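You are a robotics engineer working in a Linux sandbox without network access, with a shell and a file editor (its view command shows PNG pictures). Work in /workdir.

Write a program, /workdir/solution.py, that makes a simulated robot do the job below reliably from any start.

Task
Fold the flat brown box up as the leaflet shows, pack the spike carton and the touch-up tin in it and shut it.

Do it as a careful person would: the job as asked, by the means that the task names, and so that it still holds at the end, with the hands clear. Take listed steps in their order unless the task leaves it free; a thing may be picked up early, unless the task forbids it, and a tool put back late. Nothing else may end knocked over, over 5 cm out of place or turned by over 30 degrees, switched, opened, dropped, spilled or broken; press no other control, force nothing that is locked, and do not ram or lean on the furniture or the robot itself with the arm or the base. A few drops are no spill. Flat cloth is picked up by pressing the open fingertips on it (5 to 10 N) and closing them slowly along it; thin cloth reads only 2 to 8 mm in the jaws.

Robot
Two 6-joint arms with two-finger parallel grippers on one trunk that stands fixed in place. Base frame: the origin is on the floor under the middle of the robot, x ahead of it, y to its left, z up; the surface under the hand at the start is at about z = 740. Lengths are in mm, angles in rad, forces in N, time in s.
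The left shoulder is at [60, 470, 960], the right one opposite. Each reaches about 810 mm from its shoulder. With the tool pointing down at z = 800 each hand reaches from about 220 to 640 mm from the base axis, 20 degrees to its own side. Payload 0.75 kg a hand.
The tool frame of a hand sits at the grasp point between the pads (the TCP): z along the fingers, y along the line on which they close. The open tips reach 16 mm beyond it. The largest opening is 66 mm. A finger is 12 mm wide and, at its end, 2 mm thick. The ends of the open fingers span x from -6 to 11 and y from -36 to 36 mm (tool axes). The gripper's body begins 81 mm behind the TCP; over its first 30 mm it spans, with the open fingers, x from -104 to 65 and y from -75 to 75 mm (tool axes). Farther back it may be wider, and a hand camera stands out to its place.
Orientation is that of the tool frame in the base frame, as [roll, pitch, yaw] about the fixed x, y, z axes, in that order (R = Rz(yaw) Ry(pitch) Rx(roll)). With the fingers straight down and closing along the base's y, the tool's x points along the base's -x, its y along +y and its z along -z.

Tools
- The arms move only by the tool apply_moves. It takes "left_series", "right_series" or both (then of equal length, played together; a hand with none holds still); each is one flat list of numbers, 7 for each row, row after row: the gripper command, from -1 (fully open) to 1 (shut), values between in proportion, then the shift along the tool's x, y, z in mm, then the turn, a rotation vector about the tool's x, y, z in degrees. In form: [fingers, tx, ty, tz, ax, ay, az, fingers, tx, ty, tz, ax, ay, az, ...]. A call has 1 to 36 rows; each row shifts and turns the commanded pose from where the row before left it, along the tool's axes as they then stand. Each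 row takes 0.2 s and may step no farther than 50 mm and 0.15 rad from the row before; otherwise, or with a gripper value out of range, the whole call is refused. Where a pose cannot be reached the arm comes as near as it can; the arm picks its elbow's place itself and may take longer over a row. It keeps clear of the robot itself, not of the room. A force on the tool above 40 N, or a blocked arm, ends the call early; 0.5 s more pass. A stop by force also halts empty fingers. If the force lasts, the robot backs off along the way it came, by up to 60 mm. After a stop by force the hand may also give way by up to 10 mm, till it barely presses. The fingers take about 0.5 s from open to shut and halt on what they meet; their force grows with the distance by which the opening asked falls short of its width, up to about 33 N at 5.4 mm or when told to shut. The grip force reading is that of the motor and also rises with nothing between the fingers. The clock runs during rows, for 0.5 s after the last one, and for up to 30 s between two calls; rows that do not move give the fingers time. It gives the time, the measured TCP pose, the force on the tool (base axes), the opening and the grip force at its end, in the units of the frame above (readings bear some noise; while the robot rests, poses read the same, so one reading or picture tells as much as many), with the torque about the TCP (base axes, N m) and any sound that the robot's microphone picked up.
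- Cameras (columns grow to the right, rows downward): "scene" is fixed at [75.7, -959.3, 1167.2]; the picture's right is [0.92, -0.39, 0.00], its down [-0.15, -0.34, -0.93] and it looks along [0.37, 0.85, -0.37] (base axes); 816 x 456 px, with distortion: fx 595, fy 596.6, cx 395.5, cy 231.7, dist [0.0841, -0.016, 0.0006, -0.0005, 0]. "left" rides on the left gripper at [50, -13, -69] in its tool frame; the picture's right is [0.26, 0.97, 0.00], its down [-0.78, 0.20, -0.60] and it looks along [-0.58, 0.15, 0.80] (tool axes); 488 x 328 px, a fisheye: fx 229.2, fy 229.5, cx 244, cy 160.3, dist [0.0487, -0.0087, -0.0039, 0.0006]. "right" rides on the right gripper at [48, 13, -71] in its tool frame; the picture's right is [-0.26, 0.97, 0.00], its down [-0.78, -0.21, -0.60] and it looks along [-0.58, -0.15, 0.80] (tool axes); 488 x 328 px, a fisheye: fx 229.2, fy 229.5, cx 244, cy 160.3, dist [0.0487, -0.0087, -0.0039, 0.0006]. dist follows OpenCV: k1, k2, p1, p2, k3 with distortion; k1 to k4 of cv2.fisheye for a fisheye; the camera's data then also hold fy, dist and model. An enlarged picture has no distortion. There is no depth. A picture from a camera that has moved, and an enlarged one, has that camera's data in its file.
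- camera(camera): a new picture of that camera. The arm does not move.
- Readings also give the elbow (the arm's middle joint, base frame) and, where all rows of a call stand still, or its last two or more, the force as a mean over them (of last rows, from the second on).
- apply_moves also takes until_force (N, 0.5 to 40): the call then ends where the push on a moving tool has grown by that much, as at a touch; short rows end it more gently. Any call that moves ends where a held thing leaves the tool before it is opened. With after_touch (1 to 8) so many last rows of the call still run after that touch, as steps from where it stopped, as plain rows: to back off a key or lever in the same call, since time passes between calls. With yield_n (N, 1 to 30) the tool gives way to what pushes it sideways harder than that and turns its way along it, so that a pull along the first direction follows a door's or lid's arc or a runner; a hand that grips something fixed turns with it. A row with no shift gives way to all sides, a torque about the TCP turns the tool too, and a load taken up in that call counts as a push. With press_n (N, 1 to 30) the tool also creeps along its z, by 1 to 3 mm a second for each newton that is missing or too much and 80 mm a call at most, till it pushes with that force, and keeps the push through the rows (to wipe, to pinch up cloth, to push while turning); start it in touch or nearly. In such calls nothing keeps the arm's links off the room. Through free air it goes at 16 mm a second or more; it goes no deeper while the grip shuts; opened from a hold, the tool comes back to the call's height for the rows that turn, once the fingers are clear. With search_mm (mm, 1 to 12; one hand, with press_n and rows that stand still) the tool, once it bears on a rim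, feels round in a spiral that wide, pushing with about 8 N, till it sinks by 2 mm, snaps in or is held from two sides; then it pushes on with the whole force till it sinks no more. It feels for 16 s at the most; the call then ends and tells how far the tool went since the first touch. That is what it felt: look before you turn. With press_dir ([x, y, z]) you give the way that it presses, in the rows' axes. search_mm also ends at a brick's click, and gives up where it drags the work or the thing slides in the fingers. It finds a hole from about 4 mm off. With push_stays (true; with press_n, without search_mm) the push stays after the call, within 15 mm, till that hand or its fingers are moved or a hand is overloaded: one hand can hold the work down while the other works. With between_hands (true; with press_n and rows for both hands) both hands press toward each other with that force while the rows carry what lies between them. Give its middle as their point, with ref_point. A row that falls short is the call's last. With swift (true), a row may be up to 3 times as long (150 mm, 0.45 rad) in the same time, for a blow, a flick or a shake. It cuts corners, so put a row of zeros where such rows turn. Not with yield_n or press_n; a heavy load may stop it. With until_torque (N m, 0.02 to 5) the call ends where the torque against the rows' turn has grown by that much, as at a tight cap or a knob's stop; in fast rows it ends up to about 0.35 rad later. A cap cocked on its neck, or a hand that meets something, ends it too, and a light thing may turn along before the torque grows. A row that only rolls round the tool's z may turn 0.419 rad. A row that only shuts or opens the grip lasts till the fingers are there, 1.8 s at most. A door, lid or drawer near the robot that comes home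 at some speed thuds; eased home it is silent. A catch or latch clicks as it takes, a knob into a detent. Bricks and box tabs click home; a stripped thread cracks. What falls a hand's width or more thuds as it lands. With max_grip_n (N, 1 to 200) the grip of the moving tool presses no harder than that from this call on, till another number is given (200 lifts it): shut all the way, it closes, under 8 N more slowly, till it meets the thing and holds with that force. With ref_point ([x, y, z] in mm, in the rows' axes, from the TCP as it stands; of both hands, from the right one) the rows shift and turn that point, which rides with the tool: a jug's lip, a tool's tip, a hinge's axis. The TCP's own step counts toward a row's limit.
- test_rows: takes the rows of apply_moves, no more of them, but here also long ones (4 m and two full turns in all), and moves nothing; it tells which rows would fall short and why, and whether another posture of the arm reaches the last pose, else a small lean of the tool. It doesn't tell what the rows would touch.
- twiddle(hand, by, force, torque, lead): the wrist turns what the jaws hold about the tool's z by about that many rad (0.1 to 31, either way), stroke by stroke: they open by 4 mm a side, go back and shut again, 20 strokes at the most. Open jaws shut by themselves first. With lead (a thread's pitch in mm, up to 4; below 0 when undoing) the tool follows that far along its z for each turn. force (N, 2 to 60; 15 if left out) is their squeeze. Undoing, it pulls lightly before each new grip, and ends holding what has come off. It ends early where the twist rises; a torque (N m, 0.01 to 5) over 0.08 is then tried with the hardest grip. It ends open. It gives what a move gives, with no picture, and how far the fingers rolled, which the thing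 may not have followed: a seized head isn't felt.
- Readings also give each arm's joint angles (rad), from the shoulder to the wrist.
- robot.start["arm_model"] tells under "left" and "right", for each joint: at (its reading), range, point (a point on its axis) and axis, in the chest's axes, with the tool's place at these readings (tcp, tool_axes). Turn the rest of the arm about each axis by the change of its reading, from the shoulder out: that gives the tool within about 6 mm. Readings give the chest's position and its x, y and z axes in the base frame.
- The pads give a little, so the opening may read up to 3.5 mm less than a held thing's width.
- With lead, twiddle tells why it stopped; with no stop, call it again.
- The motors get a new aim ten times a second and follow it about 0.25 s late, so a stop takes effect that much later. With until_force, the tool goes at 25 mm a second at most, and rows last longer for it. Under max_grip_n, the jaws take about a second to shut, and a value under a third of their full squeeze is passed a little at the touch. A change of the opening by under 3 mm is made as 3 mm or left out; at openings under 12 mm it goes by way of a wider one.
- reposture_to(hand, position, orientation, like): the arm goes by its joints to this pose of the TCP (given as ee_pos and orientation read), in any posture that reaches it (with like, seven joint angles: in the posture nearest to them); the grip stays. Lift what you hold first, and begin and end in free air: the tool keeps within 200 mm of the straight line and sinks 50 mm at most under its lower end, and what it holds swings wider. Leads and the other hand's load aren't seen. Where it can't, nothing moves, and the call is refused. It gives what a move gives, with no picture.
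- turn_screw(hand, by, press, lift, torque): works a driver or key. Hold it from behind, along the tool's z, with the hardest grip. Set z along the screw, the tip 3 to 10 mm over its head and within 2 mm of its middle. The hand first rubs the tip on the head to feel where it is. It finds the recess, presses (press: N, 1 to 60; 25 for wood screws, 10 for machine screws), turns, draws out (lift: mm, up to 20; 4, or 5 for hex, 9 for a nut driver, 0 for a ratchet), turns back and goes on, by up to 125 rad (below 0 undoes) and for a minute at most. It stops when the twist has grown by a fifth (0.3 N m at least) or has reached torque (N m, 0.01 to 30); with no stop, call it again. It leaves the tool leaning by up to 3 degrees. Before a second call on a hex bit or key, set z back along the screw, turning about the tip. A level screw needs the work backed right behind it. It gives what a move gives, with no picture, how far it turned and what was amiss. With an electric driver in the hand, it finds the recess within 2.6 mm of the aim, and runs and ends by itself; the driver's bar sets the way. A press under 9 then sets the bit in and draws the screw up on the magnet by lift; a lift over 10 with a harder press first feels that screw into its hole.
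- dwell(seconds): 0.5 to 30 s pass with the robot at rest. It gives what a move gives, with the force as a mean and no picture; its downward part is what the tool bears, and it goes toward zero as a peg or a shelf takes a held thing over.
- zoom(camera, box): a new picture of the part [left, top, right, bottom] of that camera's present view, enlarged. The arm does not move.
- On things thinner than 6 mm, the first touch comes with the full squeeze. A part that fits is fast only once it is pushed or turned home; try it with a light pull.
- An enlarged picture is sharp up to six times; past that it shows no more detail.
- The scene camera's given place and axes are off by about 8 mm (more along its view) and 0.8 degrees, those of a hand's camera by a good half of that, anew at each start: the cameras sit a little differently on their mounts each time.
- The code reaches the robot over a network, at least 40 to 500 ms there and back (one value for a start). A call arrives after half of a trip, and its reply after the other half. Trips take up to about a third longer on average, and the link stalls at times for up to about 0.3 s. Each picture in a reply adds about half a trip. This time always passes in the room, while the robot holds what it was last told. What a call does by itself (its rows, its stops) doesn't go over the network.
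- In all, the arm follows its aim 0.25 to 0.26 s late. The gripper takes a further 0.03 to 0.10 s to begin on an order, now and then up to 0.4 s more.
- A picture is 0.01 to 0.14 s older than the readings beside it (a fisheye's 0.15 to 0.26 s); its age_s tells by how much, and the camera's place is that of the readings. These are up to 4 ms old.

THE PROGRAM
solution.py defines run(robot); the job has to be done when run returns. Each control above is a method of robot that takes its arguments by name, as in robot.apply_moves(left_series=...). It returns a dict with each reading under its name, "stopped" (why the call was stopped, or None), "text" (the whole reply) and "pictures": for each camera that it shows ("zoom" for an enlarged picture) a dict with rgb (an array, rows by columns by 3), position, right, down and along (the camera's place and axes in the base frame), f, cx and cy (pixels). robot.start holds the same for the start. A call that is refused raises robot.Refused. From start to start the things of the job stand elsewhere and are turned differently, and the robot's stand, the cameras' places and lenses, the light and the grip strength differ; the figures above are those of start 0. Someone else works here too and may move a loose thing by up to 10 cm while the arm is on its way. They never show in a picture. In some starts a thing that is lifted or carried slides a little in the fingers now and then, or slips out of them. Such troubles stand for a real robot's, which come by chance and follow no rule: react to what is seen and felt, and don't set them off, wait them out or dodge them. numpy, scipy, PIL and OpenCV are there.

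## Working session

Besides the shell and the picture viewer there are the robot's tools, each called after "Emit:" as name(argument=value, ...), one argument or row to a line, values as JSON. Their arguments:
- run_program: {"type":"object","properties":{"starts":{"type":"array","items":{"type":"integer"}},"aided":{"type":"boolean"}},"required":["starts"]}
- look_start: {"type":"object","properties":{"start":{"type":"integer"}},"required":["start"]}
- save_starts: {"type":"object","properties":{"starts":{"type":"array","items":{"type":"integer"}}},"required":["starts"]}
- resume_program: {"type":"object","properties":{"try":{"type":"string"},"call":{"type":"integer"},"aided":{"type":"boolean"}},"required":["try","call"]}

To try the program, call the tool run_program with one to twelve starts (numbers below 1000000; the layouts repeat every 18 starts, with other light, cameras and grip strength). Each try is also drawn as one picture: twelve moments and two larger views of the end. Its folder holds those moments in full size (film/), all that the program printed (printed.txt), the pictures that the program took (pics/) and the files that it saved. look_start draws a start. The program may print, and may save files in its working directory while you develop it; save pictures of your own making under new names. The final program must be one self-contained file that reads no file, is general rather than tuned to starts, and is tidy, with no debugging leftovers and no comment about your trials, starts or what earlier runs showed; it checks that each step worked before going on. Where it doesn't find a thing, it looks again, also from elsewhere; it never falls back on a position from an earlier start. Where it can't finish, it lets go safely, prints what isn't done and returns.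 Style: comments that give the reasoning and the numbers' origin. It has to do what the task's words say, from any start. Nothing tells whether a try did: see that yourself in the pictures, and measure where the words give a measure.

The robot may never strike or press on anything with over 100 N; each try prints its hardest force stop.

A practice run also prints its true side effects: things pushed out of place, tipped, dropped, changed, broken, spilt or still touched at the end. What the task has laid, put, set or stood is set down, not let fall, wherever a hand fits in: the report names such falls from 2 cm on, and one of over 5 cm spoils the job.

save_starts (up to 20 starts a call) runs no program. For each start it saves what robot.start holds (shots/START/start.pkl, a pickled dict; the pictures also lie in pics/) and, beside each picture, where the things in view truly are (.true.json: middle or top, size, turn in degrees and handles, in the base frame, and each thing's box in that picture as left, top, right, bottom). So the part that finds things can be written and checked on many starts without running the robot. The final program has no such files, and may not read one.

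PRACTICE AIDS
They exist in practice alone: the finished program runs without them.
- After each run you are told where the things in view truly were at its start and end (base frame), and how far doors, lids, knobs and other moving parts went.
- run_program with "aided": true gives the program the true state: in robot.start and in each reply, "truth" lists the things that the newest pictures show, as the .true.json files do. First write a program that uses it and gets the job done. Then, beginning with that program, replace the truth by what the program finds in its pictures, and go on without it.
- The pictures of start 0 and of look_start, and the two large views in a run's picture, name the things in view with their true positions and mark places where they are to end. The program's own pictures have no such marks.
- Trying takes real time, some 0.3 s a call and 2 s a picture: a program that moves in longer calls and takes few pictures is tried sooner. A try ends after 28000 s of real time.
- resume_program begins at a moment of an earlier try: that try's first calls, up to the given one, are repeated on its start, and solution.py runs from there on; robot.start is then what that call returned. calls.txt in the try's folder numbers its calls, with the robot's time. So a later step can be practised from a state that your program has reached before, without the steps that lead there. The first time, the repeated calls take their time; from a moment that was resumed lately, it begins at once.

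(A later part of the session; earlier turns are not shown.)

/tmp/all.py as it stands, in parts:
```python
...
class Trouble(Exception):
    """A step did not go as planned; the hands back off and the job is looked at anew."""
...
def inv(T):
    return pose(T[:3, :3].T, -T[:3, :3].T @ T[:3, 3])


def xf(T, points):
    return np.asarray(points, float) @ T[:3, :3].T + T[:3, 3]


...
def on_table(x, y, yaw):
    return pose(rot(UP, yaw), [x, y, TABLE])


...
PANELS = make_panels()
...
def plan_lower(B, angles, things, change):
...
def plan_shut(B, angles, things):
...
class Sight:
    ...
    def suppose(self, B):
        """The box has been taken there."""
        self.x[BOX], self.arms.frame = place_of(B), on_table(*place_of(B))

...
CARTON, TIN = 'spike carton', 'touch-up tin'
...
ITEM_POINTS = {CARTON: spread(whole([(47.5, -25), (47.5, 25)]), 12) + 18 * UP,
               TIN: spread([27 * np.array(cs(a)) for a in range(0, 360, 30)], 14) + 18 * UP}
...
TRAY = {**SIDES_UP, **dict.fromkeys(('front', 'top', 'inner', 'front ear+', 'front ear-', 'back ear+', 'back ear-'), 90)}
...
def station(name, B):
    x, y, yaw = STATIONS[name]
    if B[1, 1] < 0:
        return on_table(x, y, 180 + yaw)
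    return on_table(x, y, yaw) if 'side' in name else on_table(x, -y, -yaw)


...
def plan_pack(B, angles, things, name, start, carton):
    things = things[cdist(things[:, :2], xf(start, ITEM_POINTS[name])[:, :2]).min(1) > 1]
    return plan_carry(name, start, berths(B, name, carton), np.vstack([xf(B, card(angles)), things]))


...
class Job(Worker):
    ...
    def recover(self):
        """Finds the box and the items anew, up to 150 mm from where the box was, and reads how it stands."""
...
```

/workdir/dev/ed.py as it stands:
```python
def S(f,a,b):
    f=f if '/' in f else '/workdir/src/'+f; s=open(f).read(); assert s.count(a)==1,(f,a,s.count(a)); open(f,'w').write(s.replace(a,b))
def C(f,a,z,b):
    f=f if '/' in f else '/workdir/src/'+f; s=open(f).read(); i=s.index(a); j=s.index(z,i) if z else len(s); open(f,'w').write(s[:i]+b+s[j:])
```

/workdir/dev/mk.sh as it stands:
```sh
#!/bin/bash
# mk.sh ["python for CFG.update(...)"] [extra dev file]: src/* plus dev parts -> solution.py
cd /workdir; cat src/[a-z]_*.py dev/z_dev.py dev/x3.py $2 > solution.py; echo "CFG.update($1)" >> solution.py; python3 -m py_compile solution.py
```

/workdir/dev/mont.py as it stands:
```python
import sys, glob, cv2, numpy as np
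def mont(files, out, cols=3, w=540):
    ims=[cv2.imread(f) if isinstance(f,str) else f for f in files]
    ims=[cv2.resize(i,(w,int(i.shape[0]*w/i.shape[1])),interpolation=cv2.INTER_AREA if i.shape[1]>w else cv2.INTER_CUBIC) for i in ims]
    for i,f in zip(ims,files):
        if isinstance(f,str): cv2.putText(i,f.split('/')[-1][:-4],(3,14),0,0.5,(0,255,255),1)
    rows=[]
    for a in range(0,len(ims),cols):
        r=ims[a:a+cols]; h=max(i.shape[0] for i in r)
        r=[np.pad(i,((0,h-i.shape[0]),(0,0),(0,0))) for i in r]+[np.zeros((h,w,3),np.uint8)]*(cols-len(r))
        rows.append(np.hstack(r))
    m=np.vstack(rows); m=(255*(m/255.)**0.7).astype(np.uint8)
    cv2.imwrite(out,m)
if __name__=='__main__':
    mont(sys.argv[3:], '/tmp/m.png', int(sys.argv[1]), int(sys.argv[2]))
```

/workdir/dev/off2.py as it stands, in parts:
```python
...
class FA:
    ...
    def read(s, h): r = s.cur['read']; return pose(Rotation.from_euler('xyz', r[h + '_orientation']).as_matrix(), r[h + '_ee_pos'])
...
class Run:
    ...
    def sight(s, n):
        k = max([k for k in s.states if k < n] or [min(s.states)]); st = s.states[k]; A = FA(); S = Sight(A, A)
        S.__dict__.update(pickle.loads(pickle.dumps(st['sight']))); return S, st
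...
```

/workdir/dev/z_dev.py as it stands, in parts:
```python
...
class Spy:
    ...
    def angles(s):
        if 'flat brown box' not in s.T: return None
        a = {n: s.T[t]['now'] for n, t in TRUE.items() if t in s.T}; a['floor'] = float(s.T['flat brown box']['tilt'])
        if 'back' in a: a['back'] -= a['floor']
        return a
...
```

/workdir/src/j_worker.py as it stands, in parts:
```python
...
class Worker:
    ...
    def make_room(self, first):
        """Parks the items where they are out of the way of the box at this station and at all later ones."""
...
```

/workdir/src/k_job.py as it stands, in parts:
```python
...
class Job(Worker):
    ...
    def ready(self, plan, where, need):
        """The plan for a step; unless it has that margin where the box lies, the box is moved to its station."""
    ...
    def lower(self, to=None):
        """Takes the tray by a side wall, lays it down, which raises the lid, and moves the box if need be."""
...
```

```bash
cd /workdir; cat src/f_plan.py
```

```text
# ---------------------------------------------------------------- choosing poses
# A margin is roughly the mm left to the nearest limit of an arm or to the nearest thing in its way.

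AMPLE = 35.0                    # more margin than this is no better
# The hand as balls (x, y, z, radius; tool frame), from the given spans and from pictures of the other hand.
FINGER_BALLS = np.array([(2, 2, 12, 5), (2, 4, 2, 7), (1, 8, -12, 10), (7, 13, -32, 12), (-7, 13, -32, 12),
                         (14, 15, -55, 14), (-14, 15, -55, 14), (16, 18, -75, 16), (-16, 18, -75, 16)], float)
BODY_BALLS = np.array([(x, y, -97, 18) for x in (-12, 12) for y in (-58, -30, 0, 30, 58)]
                      + [(56, 0, -74, 24), (40, 0, -100, 22), (-80, 0, -112, 30), (-50, 0, -115, 28),
                         (0, 0, -130, 44), (0, 0, -165, 42), (0, 0, -200, 44)], float)
TIPS, FINGERS = 4, 18           # how many of the first balls are the fingertips, and the fingers
ALL_LEANS = [(0, 0)] + [(tilt, azimuth) for tilt in (12, 24, 36, 44) for azimuth in range(0, 360, 30)]


def body(hand, T, opening):
    """Balls around the hand and the forearm (base frame), for one pose or an array of them."""
    finger = FINGER_BALLS + [0, opening / 2, 0, 0]
    balls = np.vstack([np.stack([finger, finger * [1, -1, 1, 1]], 1).reshape(-1, 4), BODY_BALLS])
    centres = balls[:, :3] @ np.swapaxes(T[..., :3, :3], -1, -2) + T[..., None, :3, 3]
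    azimuth, up, bend = np.radians(joints(hand, T)[:3])
    forearm = centres[..., -1:, :] - np.array([[50], [100], [150], [200]]) * bearing(azimuth, up - bend)[..., None, :]
    centres = np.concatenate([centres, forearm], -2)
    return np.concatenate([centres, np.broadcast_to(np.r_[balls[:, 3], [36] * 4][:, None], (*centres.shape[:-1], 1))], -1)


def gap(balls, others):
    """Least distance of each set of balls from other balls, or from points."""
    if not len(others):
        return np.full(balls.shape[:-2], 99.0)
    d = cdist(balls[..., :3].reshape(-1, 3), others[:, :3]) - (others[:, 3] if others.shape[1] > 3 else 0)
    return (d.min(1).reshape(balls.shape[:-1]) - balls[..., 3]).min(-1)


def room(balls):
    """Clearance from the bench (but for the fingers), the robot's base plate and the leaflet, which leans back."""
    x, _, z, r = np.moveaxis(balls, -1, 0)
    plate = np.hypot(np.maximum(x - 177, 0), np.maximum(z - 835, 0)) - r
    return np.minimum((z - r - TABLE)[..., FINGERS:].min(-1), np.minimum(plate, 690 + 0.3 * (z - TABLE) - x - r).min(-1))


def margin(hand, keys, points=(), skip=0):
    """The margin over some (pose, opening) in the base frame, and the balls that they take up."""
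    poses = np.array([T for T, _ in keys])
    least = min(ease(hand, poses).min(), AMPLE)
    if least < -15 or np.abs(np.diff(joints(hand, poses)[5])).max(initial=0) > 150:
        return -99.0, None
    balls = np.array([body(hand, T, opening) for T, opening in keys])
    return min(least, room(balls).min(), gap(balls[:, skip:], np.asarray(points)).min()), balls.reshape(-1, 4)


def poker(hand, tips, points, others=None, floor=-15.0, leans=ALL_LEANS, skip=0):
    """The best fixed orientation for a shut hand whose tip has to visit these places (base frame).

    For each place there are the points of card and the other hand's balls to keep clear of."""
    tips = np.array(tips, float)
    rolls = np.arange(-150, 181, 30)
    plain = np.array([frame(lean(cs(azimuth), tilt), cross(UP, tips[0] - SHOULDER[hand])) for tilt, azimuth in leans])
    R = (plain[:, None] @ np.array([rot(UP, roll) for roll in rolls])).reshape(-1, 3, 3)
    cost = (np.array(leans)[:, :1] / 12 + abs(rolls) / 90).ravel()
    T = np.tile(np.eye(4), (len(R), len(tips), 1, 1))
    T[..., :3, :3], T[..., :3, 3] = R[:, None], tips - TIP * R[:, None, :, 2]
    bound = np.minimum(ease(hand, T).min(1), AMPLE) - cost
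    best, order = (floor, None), np.argsort(-bound)
    for some in np.split(order, range(24, len(order), 24)):
        if bound[some[0]] <= best[0]:
            break
        balls = body(hand, T[some], SHUT)
        score = np.minimum(bound[some], room(balls).min(1) - cost[some])
        for k in range(len(tips)):
            if others is not None and score.max() > best[0]:
                score = np.minimum(score, gap(balls[:, k], others[k]) - 10 - cost[some])
            if score.max() > best[0]:
                score = np.minimum(score, gap(balls[:, k, skip:], points[k]) + 12 - cost[some])
        if score.max() > best[0]:
            best = score.max(), R[some[score.argmax()]]
    return best


def pair(B, options, spots, points, things, force=None):
    """Picks the working hand, its option, and the pose in which the other hand holds the card down.

    options: (cost, key poses with openings, the option), in the box frame B like the holder's spots, the
    points of standing card and the force. Returns the margin and (hand, option, holder's pose)."""
    ranked, points = [], np.vstack([xf(B, points), things])
    for cost, keys, option in options:
        keys = [(B @ T, opening) for T, opening in keys]
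        for hand in HANDS:
            m, balls = margin(hand, keys, things)
            if m > -15 and force is not None:
                # The robot calls an arm blocked once it trails its command by about 75 mm.
                m = min(m, 72 - give(hand, keys[0][0], B[:3, :3] @ force))
            ranked.append((m - cost, hand, balls, option))
    best = -15.0, None
    for m, hand, balls, option in sorted(ranked, key=lambda entry: -entry[0])[:8]:
        for cost, spot in spots(option):
            if m > best[0]:
                k, R = poker(OTHER[hand], [xf(B, spot)], [points], [balls], best[0] + cost)
                if R is not None:
                    best = min(m, k - cost), (hand, option, inv(B) @ pose(R, xf(B, spot) - TIP * R[:, 2]))
    return best


class Across:
    """Poses of an open hand whose outer finger works across a panel's crease.

    along: place along the crease; side: the hand's sideways lean; flip: which way round it is."""

    def __init__(self, name, along, side, flip):
        _, crease, away, outline = PANELS[name]
        self.out, self.side, self.flip, self.level = np.array([*away, 0.0]), side, flip, 0.0
        self.aside = cross(self.out, UP)
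        self.origin = np.array([*crease, 0]) + along * self.aside
        self.depth = max((np.array(outline) - crease) @ away)
        # A sideways lean lifts one corner of the fingertip; skewed like this, the low corner meets the edge.
        self.across = self.out + (name != 'front') * np.sign(side) * cs(11)[1] * self.aside

    def __call__(self, out, z, tilt=12, opening=OPEN):
        tip = self.origin + out * self.out + (z + self.level) * UP
        return finger_pose(tip, rot(self.out, self.side) @ lean(-self.out, tilt), self.across, self.flip, opening), opening

    def arc(self, angle, radius, lead=0.0, tilt=12, opening=OPEN):
        return self(radius * cs(angle)[0], radius * cs(angle)[1] + lead, tilt, opening)

    def behind(self, distance, aside=0.0):
        """A spot on the card on the other side of the crease."""
        return self.origin - distance * self.out + aside * self.aside + CARD * UP


def plan_fold(B, angles, things, name, bench):
    options = []
    for along in (-20, 0, 20) if name.startswith('wing') else (-36, 0, 36):
        for side in (-24, -12, 0, 12, 24):
            for flip in (1, -1):
                at = Across(name, along, side, flip)
                r = at.depth
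                keys = [at(r + 10, 0), at(0.6 * r, 0.8 * r), at(-10, 0.8 * r, 22, 45), at(-0.6 * r, 0.4 * r, 30, 25)]
                options.append((abs(side) / 5, keys, at))
    # Farther than 100 mm from the crease, the holder lets the card between them bow up.
    spots = lambda at: [(0, at.behind(80)), (1, at.behind(100)), (3, at.behind(95, 15)), (3, at.behind(95, -15))]
    points = np.vstack([card({**angles, name: angle}) for angle in (90, 135)])
    m, how = pair(B, options, spots, points, things, 15 * at.out)
    # The fingertip starts from the bench beyond the panel's edge.
    return min(m, on_bench(bench, xf(B, Across(name, 0, 0, 1).behind(-65)))), how


def plan_ear(B, angles, things, name):
    sx, sy = (1 if name.endswith('+') else -1), (1 if name.startswith('back') else -1)

    def grip(angle, inward, flip):
        """The jaws around the ear, 34 mm from its crease and 24 mm up, with the ear at this angle."""
        c, s = cs(angle)
        middle = [sx * (HALF_W - inward - 34 * s), sy * (EAR_AT + 34 * c), 24]
        c, s = cs(max(angle, -6))
        return tip_pose(middle, -UP, [flip * sx * c, flip * sy * s, 0])

    options = [(0, [(grip(angle, 0, flip), 20) for angle in (-27, 30, 65, 100, 141)], partial(grip, flip=flip)) for flip in (1, -1)]
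    spots = [(0, (-sx * 25, -sy * 40, CARD)), (1, (0, -sy * 55, CARD)), (2, (-sx * 25, -sy * 60, CARD))]
    return pair(B, options, lambda _: spots, card(angles, skip=[name]), things)


def side_grip(sx, y, tilt, flip):
    """The jaws around a standing side, leaning along it."""
    return tip_pose([sx * 85, y, 35], lean([0, 1], tilt), [flip, 0, 0])


def plan_prise(B, angles, things):
    """One hand grips a side; the other works on the front wall's edge near that side, lest the tray twist."""
    hand, best = 'left' if B[1, 1] < 0 else 'right', (-15.0, None)
    for sx in 1, -1:
        ways = [Across('front', -58 * sx, side, flip) for side in (0, -10, 10, -20, 20) for flip in (1, -1)]
        keys = lambda at: [at(114, 3, 36), at(87, 4, 36), at(51, 60, 36)]
        m, front = alone(B, [(abs(at.side) / 4, keys(at), at) for at in ways], np.zeros((0, 3)), things, [hand])
        if front:
            taken = np.vstack([body(hand, B @ T, opening) for T, opening in keys(front[1])])
            for y, tilt, flip in product((-30, 0), (0, -12, -24, -36), (1, -1)):
                grip = side_grip(sx, y, tilt, flip)
                k, balls = margin(OTHER[hand], [(B @ grip, 40), (B @ rise(grip, 30), 40)], things)
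                if k > best[0]:
                    best = max(best, (min(m, k, gap(balls, taken) - 10), (*front, grip)), key=lambda entry: entry[0])
    return best


def plan_front(B, angles, things):
    keys = [(124, 6, 30, 66), (33, 52, 24, 60), (-30, 57, 20, 45),
            (85, 105, 40, 50), (90, 37, 40, 50), (7, 37, 40, 50), (2, 10, 0, 30)]
    ways = [(abs(side) / 4 + abs(along) / 4, Across('front', along, side, flip))
            for along in (-10, 0, 10) for side in (-20, -10, 0, 10, 20) for flip in (1, -1)]
    spots = lambda at: [(0, at.behind(100)), (1, at.behind(100, 30)), (1, at.behind(100, -30))]
    return pair(B, [(cost, [at(*key) for key in keys], at) for cost, at in ways], spots, card({**angles, 'front': 90}), things)


def alone(B, options, points, things, hands=HANDS, skip=TIPS):
    """Picks hand and option, as `pair` does, for work that takes one hand."""
    best, points = (-15.0, None), np.vstack([xf(B, points), things])
    for cost, keys, option in options:
        for hand in hands:
            m = margin(hand, [(B @ T, opening) for T, opening in keys], points, skip)[0] - cost
            if m > best[0]:
                best = m, (hand, option)
    return best


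def from_front(y, z, tilt, swing, flip):
    """A shut hand in the box's middle plane that leans in from the front, swung aside by `swing`."""
    return tip_pose([0, y, z], rot([0, 1, 0], swing) @ lean([0, 1], tilt), [0, flip, 0])


def plan_lock(B, angles, things):
    ways = [(abs(swing) / 2, partial(from_front, tilt=42, swing=swing, flip=flip)) for swing in (0, -10, 10) for flip in (1, -1)]
    return alone(B, [(cost, [(at(-60, 75), SHUT), (at(-60, 45), SHUT)], at) for cost, at in ways], np.zeros((0, 3)), things)


def on_front(tray, out=0.0):
    """A spot on the outside of the front wall, high enough to tip the tray by."""
    return xf(placed({'floor': tray})['floor'], [0, -83 - out, 36])


def plan_tip(B, angles, things):
    hand = 'left' if B[1, 1] < 0 else 'right'
    # Held too near the lid's crease, the back wall would rise with the tray.
    trays, spot = (0, 45, 90), xf(B, [0, 104, CARD])
    points = [np.vstack([xf(B, card({**angles, 'floor': tray})), things]) for tray in trays]
    toward = place_of(B)[2] + 90
    leans = lambda azimuth, tilts: [(tilt, azimuth + turn) for tilt in tilts for turn in (-30, -15, 0, 15, 30)]
    tips = [xf(B, on_front(tray)) for tray in trays]
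    m, R = poker(hand, tips, points, leans=leans(toward, (38,)), skip=2 * TIPS)
    if R is None:
        return m, None
    balls = np.vstack([body(hand, pose(R, tip - TIP * R[:, 2]), SHUT) for tip in tips])
    k, holder = poker(OTHER[hand], [spot], [np.vstack(points)], [balls], leans=leans(toward + 180, (24, 36, 44)))
    return min(m, k), None if holder is None else (hand, B[:3, :3].T @ R, inv(B) @ pose(holder, spot - TIP * holder[:, 2]))


def plan_lower(B, angles, things, change):
    options = []
    for sx, flip, tilt in product((1, -1), (1, -1), (0, 18)):
        grip = side_grip(sx, -30, tilt, flip)
        poses = placed(angles)['floor'] @ grip, grip, change @ grip
        options.append((0, [(T, 40) for T in poses], grip))
    return alone(B, options, np.zeros((0, 3)), things)


def on_lid(back, lid, radius):
    """A spot on the outside of the lid, this far from its crease."""
    return xf(placed({'back': back, 'lid': lid})['lid'], [0, LID_AT + radius, -1])


def on_flap(lid, flap):
    """The middle of the flap's outside, with the back wall upright."""
    return xf(placed({'back': 90, 'lid': lid, 'flap': flap})['flap'], [0, FLAP_AT + 25, -1])


def fork(spot, aside, flip):
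    """An open hand behind the box: one fingertip on the lid, the other lower, where the back wall will be."""
    return finger_pose(spot + [aside, 0, 0], lean([0, -1], 38), [0, -1, 0], flip)


def plan_shut(B, angles, things):
    hand, nothing = 'left' if B[1, 1] < 0 else 'right', np.zeros((0, 3))
    spots = [on_lid(angles['back'], 0, 135) + [0, 30, -20], on_lid(74, 9, 120), on_lid(90, 16, 65), on_lid(90, 90, 50)]
    forks = [(abs(aside) / 10, partial(fork, aside=aside, flip=flip)) for aside in (0, -25, 25) for flip in (1, -1)]
    m, rear = alone(B, [(cost, [(at(spot), OPEN) for spot in spots], at) for cost, at in forks], nothing, things, [OTHER[hand]])
    keys = [(-86, 42, 45), (-112, 122, 45), (-60, 62, 45), (-47, 110, 20), (-47, 50, 20)]
    bars = [partial(from_front, swing=0, flip=flip) for flip in (1, -1)]
    k, front = alone(B, [(0, [(at(*key), SHUT) for key in keys], at) for at in bars], nothing, things, [hand])
    return min(m, k), rear and front and (*rear, front[1])
```

```bash
cd /workdir; cat > /tmp/t1.py <<'E'
exec(open('/workdir/dev/off2.py').read())
ang={**dict.fromkeys(PANELS,0.0),**TRAY,'back':36,'wing+':98,'wing-':98,'flap':70}
for B0 in on_table(400,0,0),on_table(400,0,180):
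    s=np.sign(B0[1,1])
    for st in 'shut','lid','flap':
        B=station(st,B0); row=[]
        for x,y,yaw in (489,181,90),(440,150,0),(400,130,0),(330,160,30),(520,100,90),(510,20,90),(290,0,90),(400,230,0),(400,-130,0):
            T=on_table(x,y*s,yaw); t=time.time()
            m,_=plan_pack(B,ang,xf(T,ITEM_POINTS[CARTON]),CARTON,T,T)
            row.append(round(m))
        print(s,st,row,round(plan_lower(B,ang,np.zeros((0,3)),inv(B)@station('shut',B0))[0]),round(plan_shut(B,ang,np.zeros((0,3)))[0]))
E
python3 /tmp/t1.py
```

```text
1.0 shut [-15, -4, 1, -5, 1, 3, 14, -15, 4] 35 32
1.0 lid [3, -10, -15, -1, 4, -10, 8, 2, 13] 35 35
1.0 flap [-15, -15, -15, -15, -15, -15, -5, -15, 12] 35 30
-1.0 shut [-15, -4, 1, -8, 0, 3, 14, -15, 4] 35 32
-1.0 lid [3, -11, -15, -15, 4, -10, 8, 2, 13] 35 35
-1.0 flap [-15, -15, -15, -15, -15, -15, -5, -15, 12] 35 30
```

```bash
cd /workdir; cat > /tmp/e.py <<'E'
exec(open('/workdir/dev/ed.py').read())
S('j_worker.py','''    def see_item(self, name, hand, within):''','''    def in_tray(self, name):
        return abs((inv(self.B) @ self.items[name])[:2, 3]).max() < 75

    def under_lid(self, name):
        x, y, _ = xf(inv(self.B) @ self.items[name], ITEM_POINTS[name]).T
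        return self.angles['back'] > 10 and ((abs(x) < 100) & (y > 85) & (y < 245)).any()

    def see_item(self, name, hand, within):''')
S('j_worker.py','''            if not plan:
                raise Trouble(f'the {name} is out of reach')''','''            if not plan or self.under_lid(name):
                raise Trouble(f'the {name} is out of reach')''')
S('j_worker.py',"if now > 3 or self.angles['back'] > 10:","if now > 3 or self.in_tray(name):")
S('k_job.py',"        if where != 'shut':\n","        if where != 'shut' and self.angles['back'] <= 10:\n")
S('k_job.py','''            self.sight.suppose(self.B @ change)
''','''            self.items.update({name: to @ inv(self.B) @ T for name, T in self.items.items() if self.in_tray(name)})
            self.sight.suppose(self.B @ change)
''')
S('k_job.py','''        if name not in self.items:
            raise Trouble(f'the {name} is not to be seen')
        self.ready(''','''        if name not in self.items:
            raise Trouble(f'the {name} is not to be seen')
        # Someone may have pushed the item under the raised lid; then the box is drawn off it and it is put elsewhere.
        if self.under_lid(name) or self.tried % 3 == 2 and not self.in_tray(name):
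            self.lower(station('flap', self.B))
            self.recover()
            self.make_room('shut')
        self.ready(''')
E
python3 /tmp/e.py; cat dev/z_dev.py | head -120
```

```text
# ================================================================ development only
import pickle, time, traceback
np.set_printoptions(precision=1, suppress=True, linewidth=200)
TRUE = {'front': 'front wall', 'top': 'wall top', 'inner': 'inner wall', 'back': 'back wall', 'lid': 'lid', 'flap': 'lid flap',
        'side+': 'right side', 'side-': 'left side', 'front ear+': 'right front ear', 'front ear-': 'left front ear',
        'back ear+': 'right back ear', 'back ear-': 'left back ear', 'wing+': 'right lid wing', 'wing-': 'left lid wing'}
SHORT = {'front': 'FW', 'top': 'WT', 'inner': 'IW', 'back': 'BW', 'lid': 'L', 'flap': 'LF', 'side+': 'S+', 'side-': 'S-', 'front ear+': 'fe+', 'front ear-': 'fe-', 'back ear+': 'be+', 'back ear-': 'be-', 'wing+': 'W+', 'wing-': 'W-', 'floor': 'T'}
def log(*a):
    with open('log.txt', 'a') as f: print(*a, file=f)
def I(v): return '(' + ','.join('%d' % round(float(k)) for k in v) + ')'
class Spy:
    def __init__(s, robot):
        s.Refused = robot.Refused
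        s.robot, s.start, s.T, s.n, s.shots, s.last, s.rec, s.job = robot, robot.start, {}, 0, [], robot.start, [], None; s.take(robot.start)
    def take(s, r):
        for t in r.get('truth') or []: s.T[t['name'].replace('flat brown box ', '')] = t
    def __getattr__(s, name):
        def call(*a, **k):
            r = getattr(s.robot, name)(*a, **k); s.n += 1; s.take(r)
            if name == 'camera':
                s.shots.append(dict(n=s.n, name=k['camera'], picture=r['pictures'][k['camera']], angles=s.angles(), place=s.place(), T=dict(s.T),
                                    read={q: s.last[q] for q in s.last if q.endswith(('_ee_pos', '_orientation', '_gripper_width'))}))
            elif name != 'zoom':
                s.last = r; A = s.job.arms
                s.rec.append(dict(n=s.n, r={q: r[q] for q in r if q not in ('pictures', 'truth')}, sent=dict(A.sent), goal=dict(A.goal), load=dict(A.load), frame=A.frame, offset=dict(A.offset),
                                  opts={q: len(v) // 7 if 'series' in q else v for q, v in k.items()}, angles=s.angles(), place=s.place(), items={q: s.T.get(q) for q in (CARTON, TIN)}))
            return r
        return call
    def angles(s):
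        if 'flat brown box' not in s.T: return None
        a = {n: s.T[t]['now'] for n, t in TRUE.items() if t in s.T}; a['floor'] = float(s.T['flat brown box']['tilt'])
        if 'back' in a: a['back'] -= a['floor']
        return a
    def place(s):
        b = s.T.get('flat brown box')
        if not b: return None
        if b['tilt'] > 3 and 'back wall' in s.T:
            w = s.T['back wall']; yaw = np.degrees(np.arctan2(w['axis'][1], w['axis'][0]))
            return np.r_[np.array(w['pivot'][:2]) - 81.5 * np.array(cs(yaw + 90)), yaw]
        return np.array([*b['centre'][:2], b['yaw']])
    def save(s): pickle.dump(s.shots, open('shots.pkl', 'wb')); pickle.dump(s.rec, open('rec.pkl', 'wb'))
```

```bash
cd /workdir; cat dev/x3.py | head -90; dev/mk.sh "resume=('087_start65',492),first='spike carton'"
```

```text
import glob, copy
CFG = dict(resume=None, stop=None, truth=True, quiet=())
class Stop(Exception): pass
class Dev(Job):
    def __init__(s, spy):
        s.spy, s.shown, s.states, s.t0 = spy, {}, {}, time.time()
        if CFG['resume']:
            run, n = CFG['resume']; d = (glob.glob(f'/workdir/runs/{run}') or sorted(glob.glob(f'/workdir/runs/{run}_*')))[-1]
            st = pickle.load(open(d + '/states.pkl', 'rb'))[n]; spy.start = st['arms']['reply']; spy.last = spy.start
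            Job.__init__(s, spy); spy.n = n; spy.T = st['T']; s.first = CFG.get('first', st['what'])
            s.arms.__dict__.update(st['arms']); s.sight.__dict__.update(st['sight']); s.__dict__.update(st['job'])
        else: Job.__init__(s, spy); s.first = None
    def keep(s, what):
        s.states[s.spy.n] = copy.deepcopy(dict(what=what, T=s.spy.T, arms={k: v for k, v in s.arms.__dict__.items() if k != 'robot'},
            sight={k: v for k, v in s.sight.__dict__.items() if k not in ('robot', 'arms')},
            job={k: v for k, v in s.__dict__.items() if k not in ('spy', 'shown', 'states', 't0', 'arms', 'sight', 'go', 'aim', 'tip', 'first')}))
    def steps(s):
        on = s.first is None
        for step in Job.steps(s):
            on = on or step[0] == s.first
            if step[0] == CFG['stop']: s.keep(step[0]); log(s.spy.n, 'STOP', step[0]); raise Stop()
            if on: s.what = step[0]; yield step
    def status(s):
        a = s.spy.angles(); out = []
        if a:
            for k, v in a.items():
                if abs(v - s.shown.get(k, 0)) > 1.5: out.append('%s=%d' % (SHORT[k], round(v))); s.shown[k] = v
            p = s.spy.place(); q = s.shown.get('place')
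            if q is None or np.hypot(*(p - q)[:2]) > 1.5 or abs((p[2] - q[2] + 180) % 360 - 180) > 0.7:
                out.append('box' + I(p) + ('' if q is None else 'd' + I(place_of(inv(on_table(*q)) @ on_table(*p))))); s.shown['place'] = p
            for name in CARTON, TIN:
                if name in s.spy.T:
                    t = s.spy.T[name]; c = np.r_[t.get('centre', t.get('top')), t.get('yaw', 0) * (name == CARTON), t.get('tilt', 0)]
                    if np.abs(c - s.shown.get(name, 0)).max() > 2: out.append(name[-3:] + I(c)); s.shown[name] = c
        if s.arms.heard != s.shown.get('heard', ''): out.append('HEARD ' + s.arms.heard[len(s.shown.get('heard', '')):]); s.shown['heard'] = s.arms.heard
        return ' '.join(out)
    def note(s, what, *w):
        if what == 'step': s.keep(s.what); log('\n%d ==== %s  t=%.0f real=%.0f' % (s.spy.n, s.what, s.arms.reply['t'], time.time() - s.t0)); return
        if what == 'travel' and w[0] >= 8: return
        if w and isinstance(w[0], ValueError): log(traceback.format_exc()[-900:])
        if what == 'look':
            cams, q = w; x, ang = q.x, q.angles; p = s.spy.place(); a = s.spy.angles()
            txt = '%s %.2f/%d' % (cams, q.share, q.count)
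            if p is not None: txt += ' err' + I(np.r_[(x[:3] - p)[:2], (x[2] - p[2] + 180) % 360 - 180])
            txt += ' d' + I(place_of(inv(s.B) @ on_table(*x[:3])))
            if cams != 'left' and cams != 'right': txt += ' [' + ' '.join('%s=%d' % (SHORT[k], round(v)) for k, v in ang.items() if k in s.expected or abs(v - s.angles[k]) > 5) + ']'
            if a: txt += ''.join(' %s%+d' % (SHORT[k], round(v - a[k])) for k, v in ang.items() if k in a and abs(v - a[k]) > 3.5)
        elif what == 'plan':
            how = w[1]; txt = 'm=%.0f ' % w[0]
            if how: txt += how[0] + ''.join(' along%s side%d flip%d' % (I(k.origin[:2]), k.side, k.flip) for k in how if isinstance(k, Across))
        else:
            txt = ''
            for k in w:
                if isinstance(k, str) and k in HANDS:
                    txt += ' %s%s%s w%d f%s' % (k[0].upper(), I(s.tip(k)), I(s.tip(k) - tip_of(s.aim(k))), round(s.arms.width(k)), I(s.B[:3, :3].T @ s.arms.reply[k + '_ft_force']))
                elif isinstance(k, np.ndarray): txt += ' ' + I(place_of(k) if k.ndim == 2 else k)
                else: txt += ' %.1f' % k if isinstance(k, float) else ' ' + str(k)
        log(s.spy.n, what, txt.strip(), '|', s.status())
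    def begin(s):
        if not CFG['resume']:
            Job.begin(s); log('begin', I(place_of(s.B)), {k[-3:]: I(place_of(T)) for k, T in s.items.items()}, '|', s.status())
        if CFG.get('hook'): CFG['hook'](s)
def run(robot):
    spy = Spy(robot); J = Dev(spy); spy.job = J
    import builtins; globals()['print'] = lambda *a, **k: builtins.print(*a, **k) if k else log('RESULT', *a)
    try: J.work(); log('DONE', J.status())
    except Stop: pass
    except Exception: log(traceback.format_exc()[-1200:])
    spy.n in J.states or J.keep('end'); log('end n=%d t=%.0f real=%.0f' % (spy.n, J.arms.reply['t'], time.time() - J.t0))
    pickle.dump(J.states, open('states.pkl', 'wb')); spy.save()
```

Emit:
resume_program(
  try="087_start65",
  call=492,
  aided=true,
)

```text
start 65: the program ran to its end; ended at 1378 s after 187 calls; force stops 0; side effects: none; picture: runs/088_start65/film.png
truly, at the start (base frame, mm): flat brown box middle [312.0, -172.0, 742.0], turned 7.0 degrees; spike carton middle [496.0, 125.0, 750.0], turned 173.0 degrees; flat brown box inside top [311.0, -170.0, 743.0], turned 7.0 degrees; touch-up tin middle [405.0, 221.0, 750.0], turned 28.0 degrees; flat brown box right lid wing middle [388.0, 53.0, 741.0], turned to -0.0 degrees (shut 90.0, open 0.0); flat brown box lid middle [286.0, 38.0, 741.0], turned to 0.1 degrees (shut 90.0, open 0.0); flat brown box lid flap middle [275.0, 135.0, 741.0], turned to -0.0 degrees (shut 90.0, open 0.0); flat brown box back wall middle [299.0, -65.0, 742.0], turned to -0.1 degrees (shut 90.0, open 0.0); flat brown box right back ear middle [411.0, -52.0, 742.0], turned to -0.0 degrees (shut 90.0, open 0.0); flat brown box right side middle [424.0, -158.0, 742.0], turned to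 -0.0 degrees (shut 90.0, open 0.0); flat brown box left lid wing middle [184.0, 29.0, 741.0], turned to -0.0 degrees (shut 90.0, open 0.0); flat brown box left side middle [199.0, -186.0, 742.0], turned to -0.0 degrees (shut 90.0, open 0.0); flat brown box front wall middle [325.0, -280.0, 742.0], turned to 0.0 degrees (shut 90.0, open 0.0); flat brown box left back ear middle [187.0, -79.0, 742.0], turned to -0.0 degrees (shut 90.0, open 0.0); flat brown box wall top middle [328.0, -309.0, 742.0], turned to -0.0 degrees (shut 90.0, open 0.0); flat brown box right front ear middle [437.0, -265.0, 742.0], turned to -0.0 degrees (shut 90.0, open 0.0)
truly, at the end (base frame, mm): flat brown box middle [399.0, -23.0, 741.0], turned -1.0 degrees; blue spike middle [501.0, -505.0, 785.0], turned -90.0 degrees; flat brown box wall top middle [398.0, -102.0, 795.0], turned to 88.4 degrees (shut 90.0, open 0.0); blue spike middle [551.0, -505.0, 785.0], turned -90.0 degrees; flat brown box front wall middle [398.0, -105.0, 768.0], turned to 89.5 degrees (shut 90.0, open 0.0); flat brown box inner wall middle [398.0, -98.0, 769.0], turned to 90.8 degrees (shut 90.0, open 0.0); blue spike middle [603.0, -505.0, 785.0], turned -90.0 degrees; drilled block middle [578.0, -505.0, 760.0], turned -90.0 degrees; flat brown box back wall middle [400.0, 60.0, 768.0], turned to 87.8 degrees (shut 90.0, open 0.0); flat brown box left back ear middle [343.0, 56.0, 768.0], turned to 89.5 degrees (shut 90.0, open 0.0); flat brown box lid middle [399.0, -16.0, 791.0], turned to 94.7 degrees (shut 90.0, open 0.0); blue spike middle [657.0, -505.0, 785.0], turned -90.0 degrees; flat brown box left side middle [312.0, -22.0, 768.0], turned to 89.7 degrees (shut 90.0, open 0.0); flat brown box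 left lid wing middle [320.0, -17.0, 771.0], turned to 97.7 degrees (shut 90.0, open 0.0); flat brown box right side middle [486.0, -24.0, 768.0], turned to 89.7 degrees (shut 90.0, open 0.0)
truly, parts that move: flat brown box right lid wing turns from 90 (shut) to 0 (open) degrees: -0 at the start, -0 to 172 on the way, 99.6 at the end; flat brown box lid turns from 90 (shut) to 0 (open) degrees: 0.1 at the start, -1.2 to 94.7 on the way, 94.7 at the end; flat brown box lid flap turns from 90 (shut) to 0 (open) degrees: -0 at the start, -0 to 118.2 on the way, 85.1 at the end; flat brown box back wall turns from 90 (shut) to 0 (open) degrees: -0.1 at the start, -1.7 to 90.5 on the way, 87.8 at the end; flat brown box right back ear turns from 90 (shut) to 0 (open) degrees: -0 at the start, -78.8 to 139 on the way, 89.5 at the end; flat brown box right side turns from 90 (shut) to 0 (open) degrees: -0 at the start, -0 to 161.1 on the way, 89.7 at the end; flat brown box left lid wing turns from 90 (shut) to 0 (open) degrees: -0 at the start, -0 to 172 on the way, 97.7 at the end; flat brown box left side turns from 90 (shut) to 0 (open) degrees: -0 at the start, -0 to 160.8 on the way, 89.7 at the end
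```

```bash
cd /workdir; cut -c1-200 runs/088_start65/log.txt | head -70
```

```text
492 ==== spike carton  t=999 real=0
492 plan m=11 left | FW=90 WT=88 IW=91 BW=31 LF=60 S+=89 S-=89 fe+=90 fe-=90 be+=84 be-=84 W+=100 W-=98 box(404,-26,-1) ton(489,181,750,90,0) tin(658,249,750,0,0) HEARD click, click
492 carry spike carton 10.9 L(-1,163,205)(1,-3,8) w66 f(-5,5,-1) (378,-9,89) | 
498 item spike carton None | 
498 trouble the spike carton is not where it was | 
513 items None (657,255,0) | 
513 look survey 1.00/1496 err(1,4,0) d(1,-1,0) [] be+-4 | 
517 look all 1.00/540 err(0,5,0) d(-1,1,0) [] | 

517 ==== spike carton  t=1039 real=31
517 plan m=11 left | 
517 carry spike carton 10.9 L(-3,166,217)(-2,0,20) w66 f(-4,4,-2) (379,-9,89) | 
522 item spike carton None | 
522 trouble the spike carton is not where it was | 
537 items None (656,255,0) | 
537 look survey 1.00/1104 err(1,4,0) d(1,-1,0) [] | 
541 look all 1.00/531 err(0,5,0) d(-1,1,0) [] | 

541 ==== spike carton  t=1081 real=63
543 look right 1.00/73 err(0,5,0) d(0,0,0) | 
546 grip R(87,-27,36)(2,3,1) w2 f(5,3,6) | 
553 look all 1.00/683 err(1,5,1) d(-2,-2,0) [T=0 FW=88 BW=30] | box(395,-187,-1)d(-6,-161,0)
568 items (488,187,92) (657,255,0) | 
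568 look survey 0.99/1459 err(1,5,1) d(0,0,0) [] | 
572 look all 1.00/675 err(1,5,1) d(0,0,0) [] | 
572 park spike carton 19.1 -63.9 | 
572 carry spike carton 22.5 L(-4,238,213)(-3,1,-3) w66 f(-2,2,0) (575,220,90) | 
578 item spike carton (487,186,92) | 
581 item spike carton (487,186,92) | 
584 felt L(85,368,0)(-3,1,0) w65 f(-8,4,8) | 
586 grip L(87,366,1)(-2,0,0) w49 f(1,-1,1) | 
589 down L(177,402,0)(1,0,0) w49 f(-5,2,9) | ton(578,215,750,89,1)
592 item spike carton (577,220,88) | 
594 look right 1.00/74 err(2,6,1) d(0,0,0) | 
597 grip R(86,-28,34)(1,2,-1) w2 f(-5,-3,0) | box(395,-186,0)d(0,1,1)
604 look all 1.00/531 err(0,5,1) d(0,-2,1) [T=0 FW=88 BW=30] | box(400,-22,0)d(5,164,0)
604 plan m=11 left | 
604 carry spike carton 11.4 L(0,176,213)(-1,1,-4) w66 f(-2,2,0) (374,-5,91) | 
610 item spike carton (577,220,88) | 
613 item spike carton (577,219,88) | 
616 felt L(177,231,-1)(-2,0,0) w65 f(-8,4,11) | 
618 grip L(177,230,0)(-2,-1,0) w49 f(-2,1,2) | 
621 down L(-28,12,4)(-2,3,0) w49 f(-2,3,8) | ton(374,-5,753,90,0)
624 item spike carton (373,-1,88) | 

624 ==== touch-up tin  t=1254 real=182
624 plan m=10 left | 
624 carry touch-up tin 10.2 L(-26,11,84)(0,2,0) w60 f(1,-1,-4) (435,-4,0) | 
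631 item touch-up tin (655,254,0) | 
634 item touch-up tin (655,254,0) | 
637 felt L(255,268,1)(-5,0,0) w66 f(-12,4,10) | 
639 grip L(256,268,2)(-4,0,-1) w52 f(-4,2,2) | 
642 down L(36,14,6)(-2,2,0) w52 f(-3,4,5) | tin(439,-7,754,0,0)
645 item touch-up tin (441,-2,0) | 

645 ==== lid shut  t=1290 real=203
645 plan m=32 left | 
648 look right 1.00/69 err(0,6,1) d(0,0,0) | 
650 ready R(0,-86,41)(0,1,-1) w0 f(-4,-3,3) L(30,303,59)(3,1,6) w64 f(1,0,2) | 
652 close L(30,71,82)(3,1,2) w64 f(-3,5,3) | BW=90 L=36 be+=90 be-=90
653 close L(28,56,65)(1,-1,2) w64 f(-3,5,4) | L=58
654 up R(-1,-80,123)(-1,-1,-2) w0 f(-4,-3,2) L(28,56,64)(1,-1,2) w64 f(-3,3,5) | 
655 tuck R(0,-71,111)(0,1,1) w0 f(-3,-4,2) L(28,55,64)(1,-2,1) w64 f(1,1,2) | LF=83 box(400,-24,0)d(0,-2,0)
656 tuck R(0,-67,107)(0,0,2) w0 f(-5,-5,2) L(27,54,63)(0,-3,0) w64 f(2,3,3) | L=60 LF=96
657 tuck R(-3,-58,97)(-3,4,0) w0 f(-3,-6,2) L(26,54,62)(-1,-3,2) w64 f(5,2,4) | LF=118
658 tuck R(-3,-60,85)(-3,5,1) w0 f(2,-1,2) L(25,53,60)(-2,-4,5) w64 f(1,4,6) | box(399,-25,-1)d(-1,-1,-1)
659 tuck R(-1,-67,69)(-1,-1,-3) w0 f(-1,-2,2) L(23,53,50)(-4,-4,0) w64 f(1,3,6) | L=72 LF=112 tin(438,-10,753,0,0)
660 tuck R(0,-69,61)(0,-1,0) w0 f(0,-2,2) L(23,55,46)(-4,-2,-1) w64 f(-3,4,5) | BW=87 L=80 LF=106
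661 let go R(8,-93,66)(8,-7,0) w0 f(5,4,-4) L(24,59,42)(-3,2,-4) w64 f(-4,1,5) | L=84 LF=92 box(399,-23,-1)d(0,2,0) tin(438,-7,753,0,0)
```

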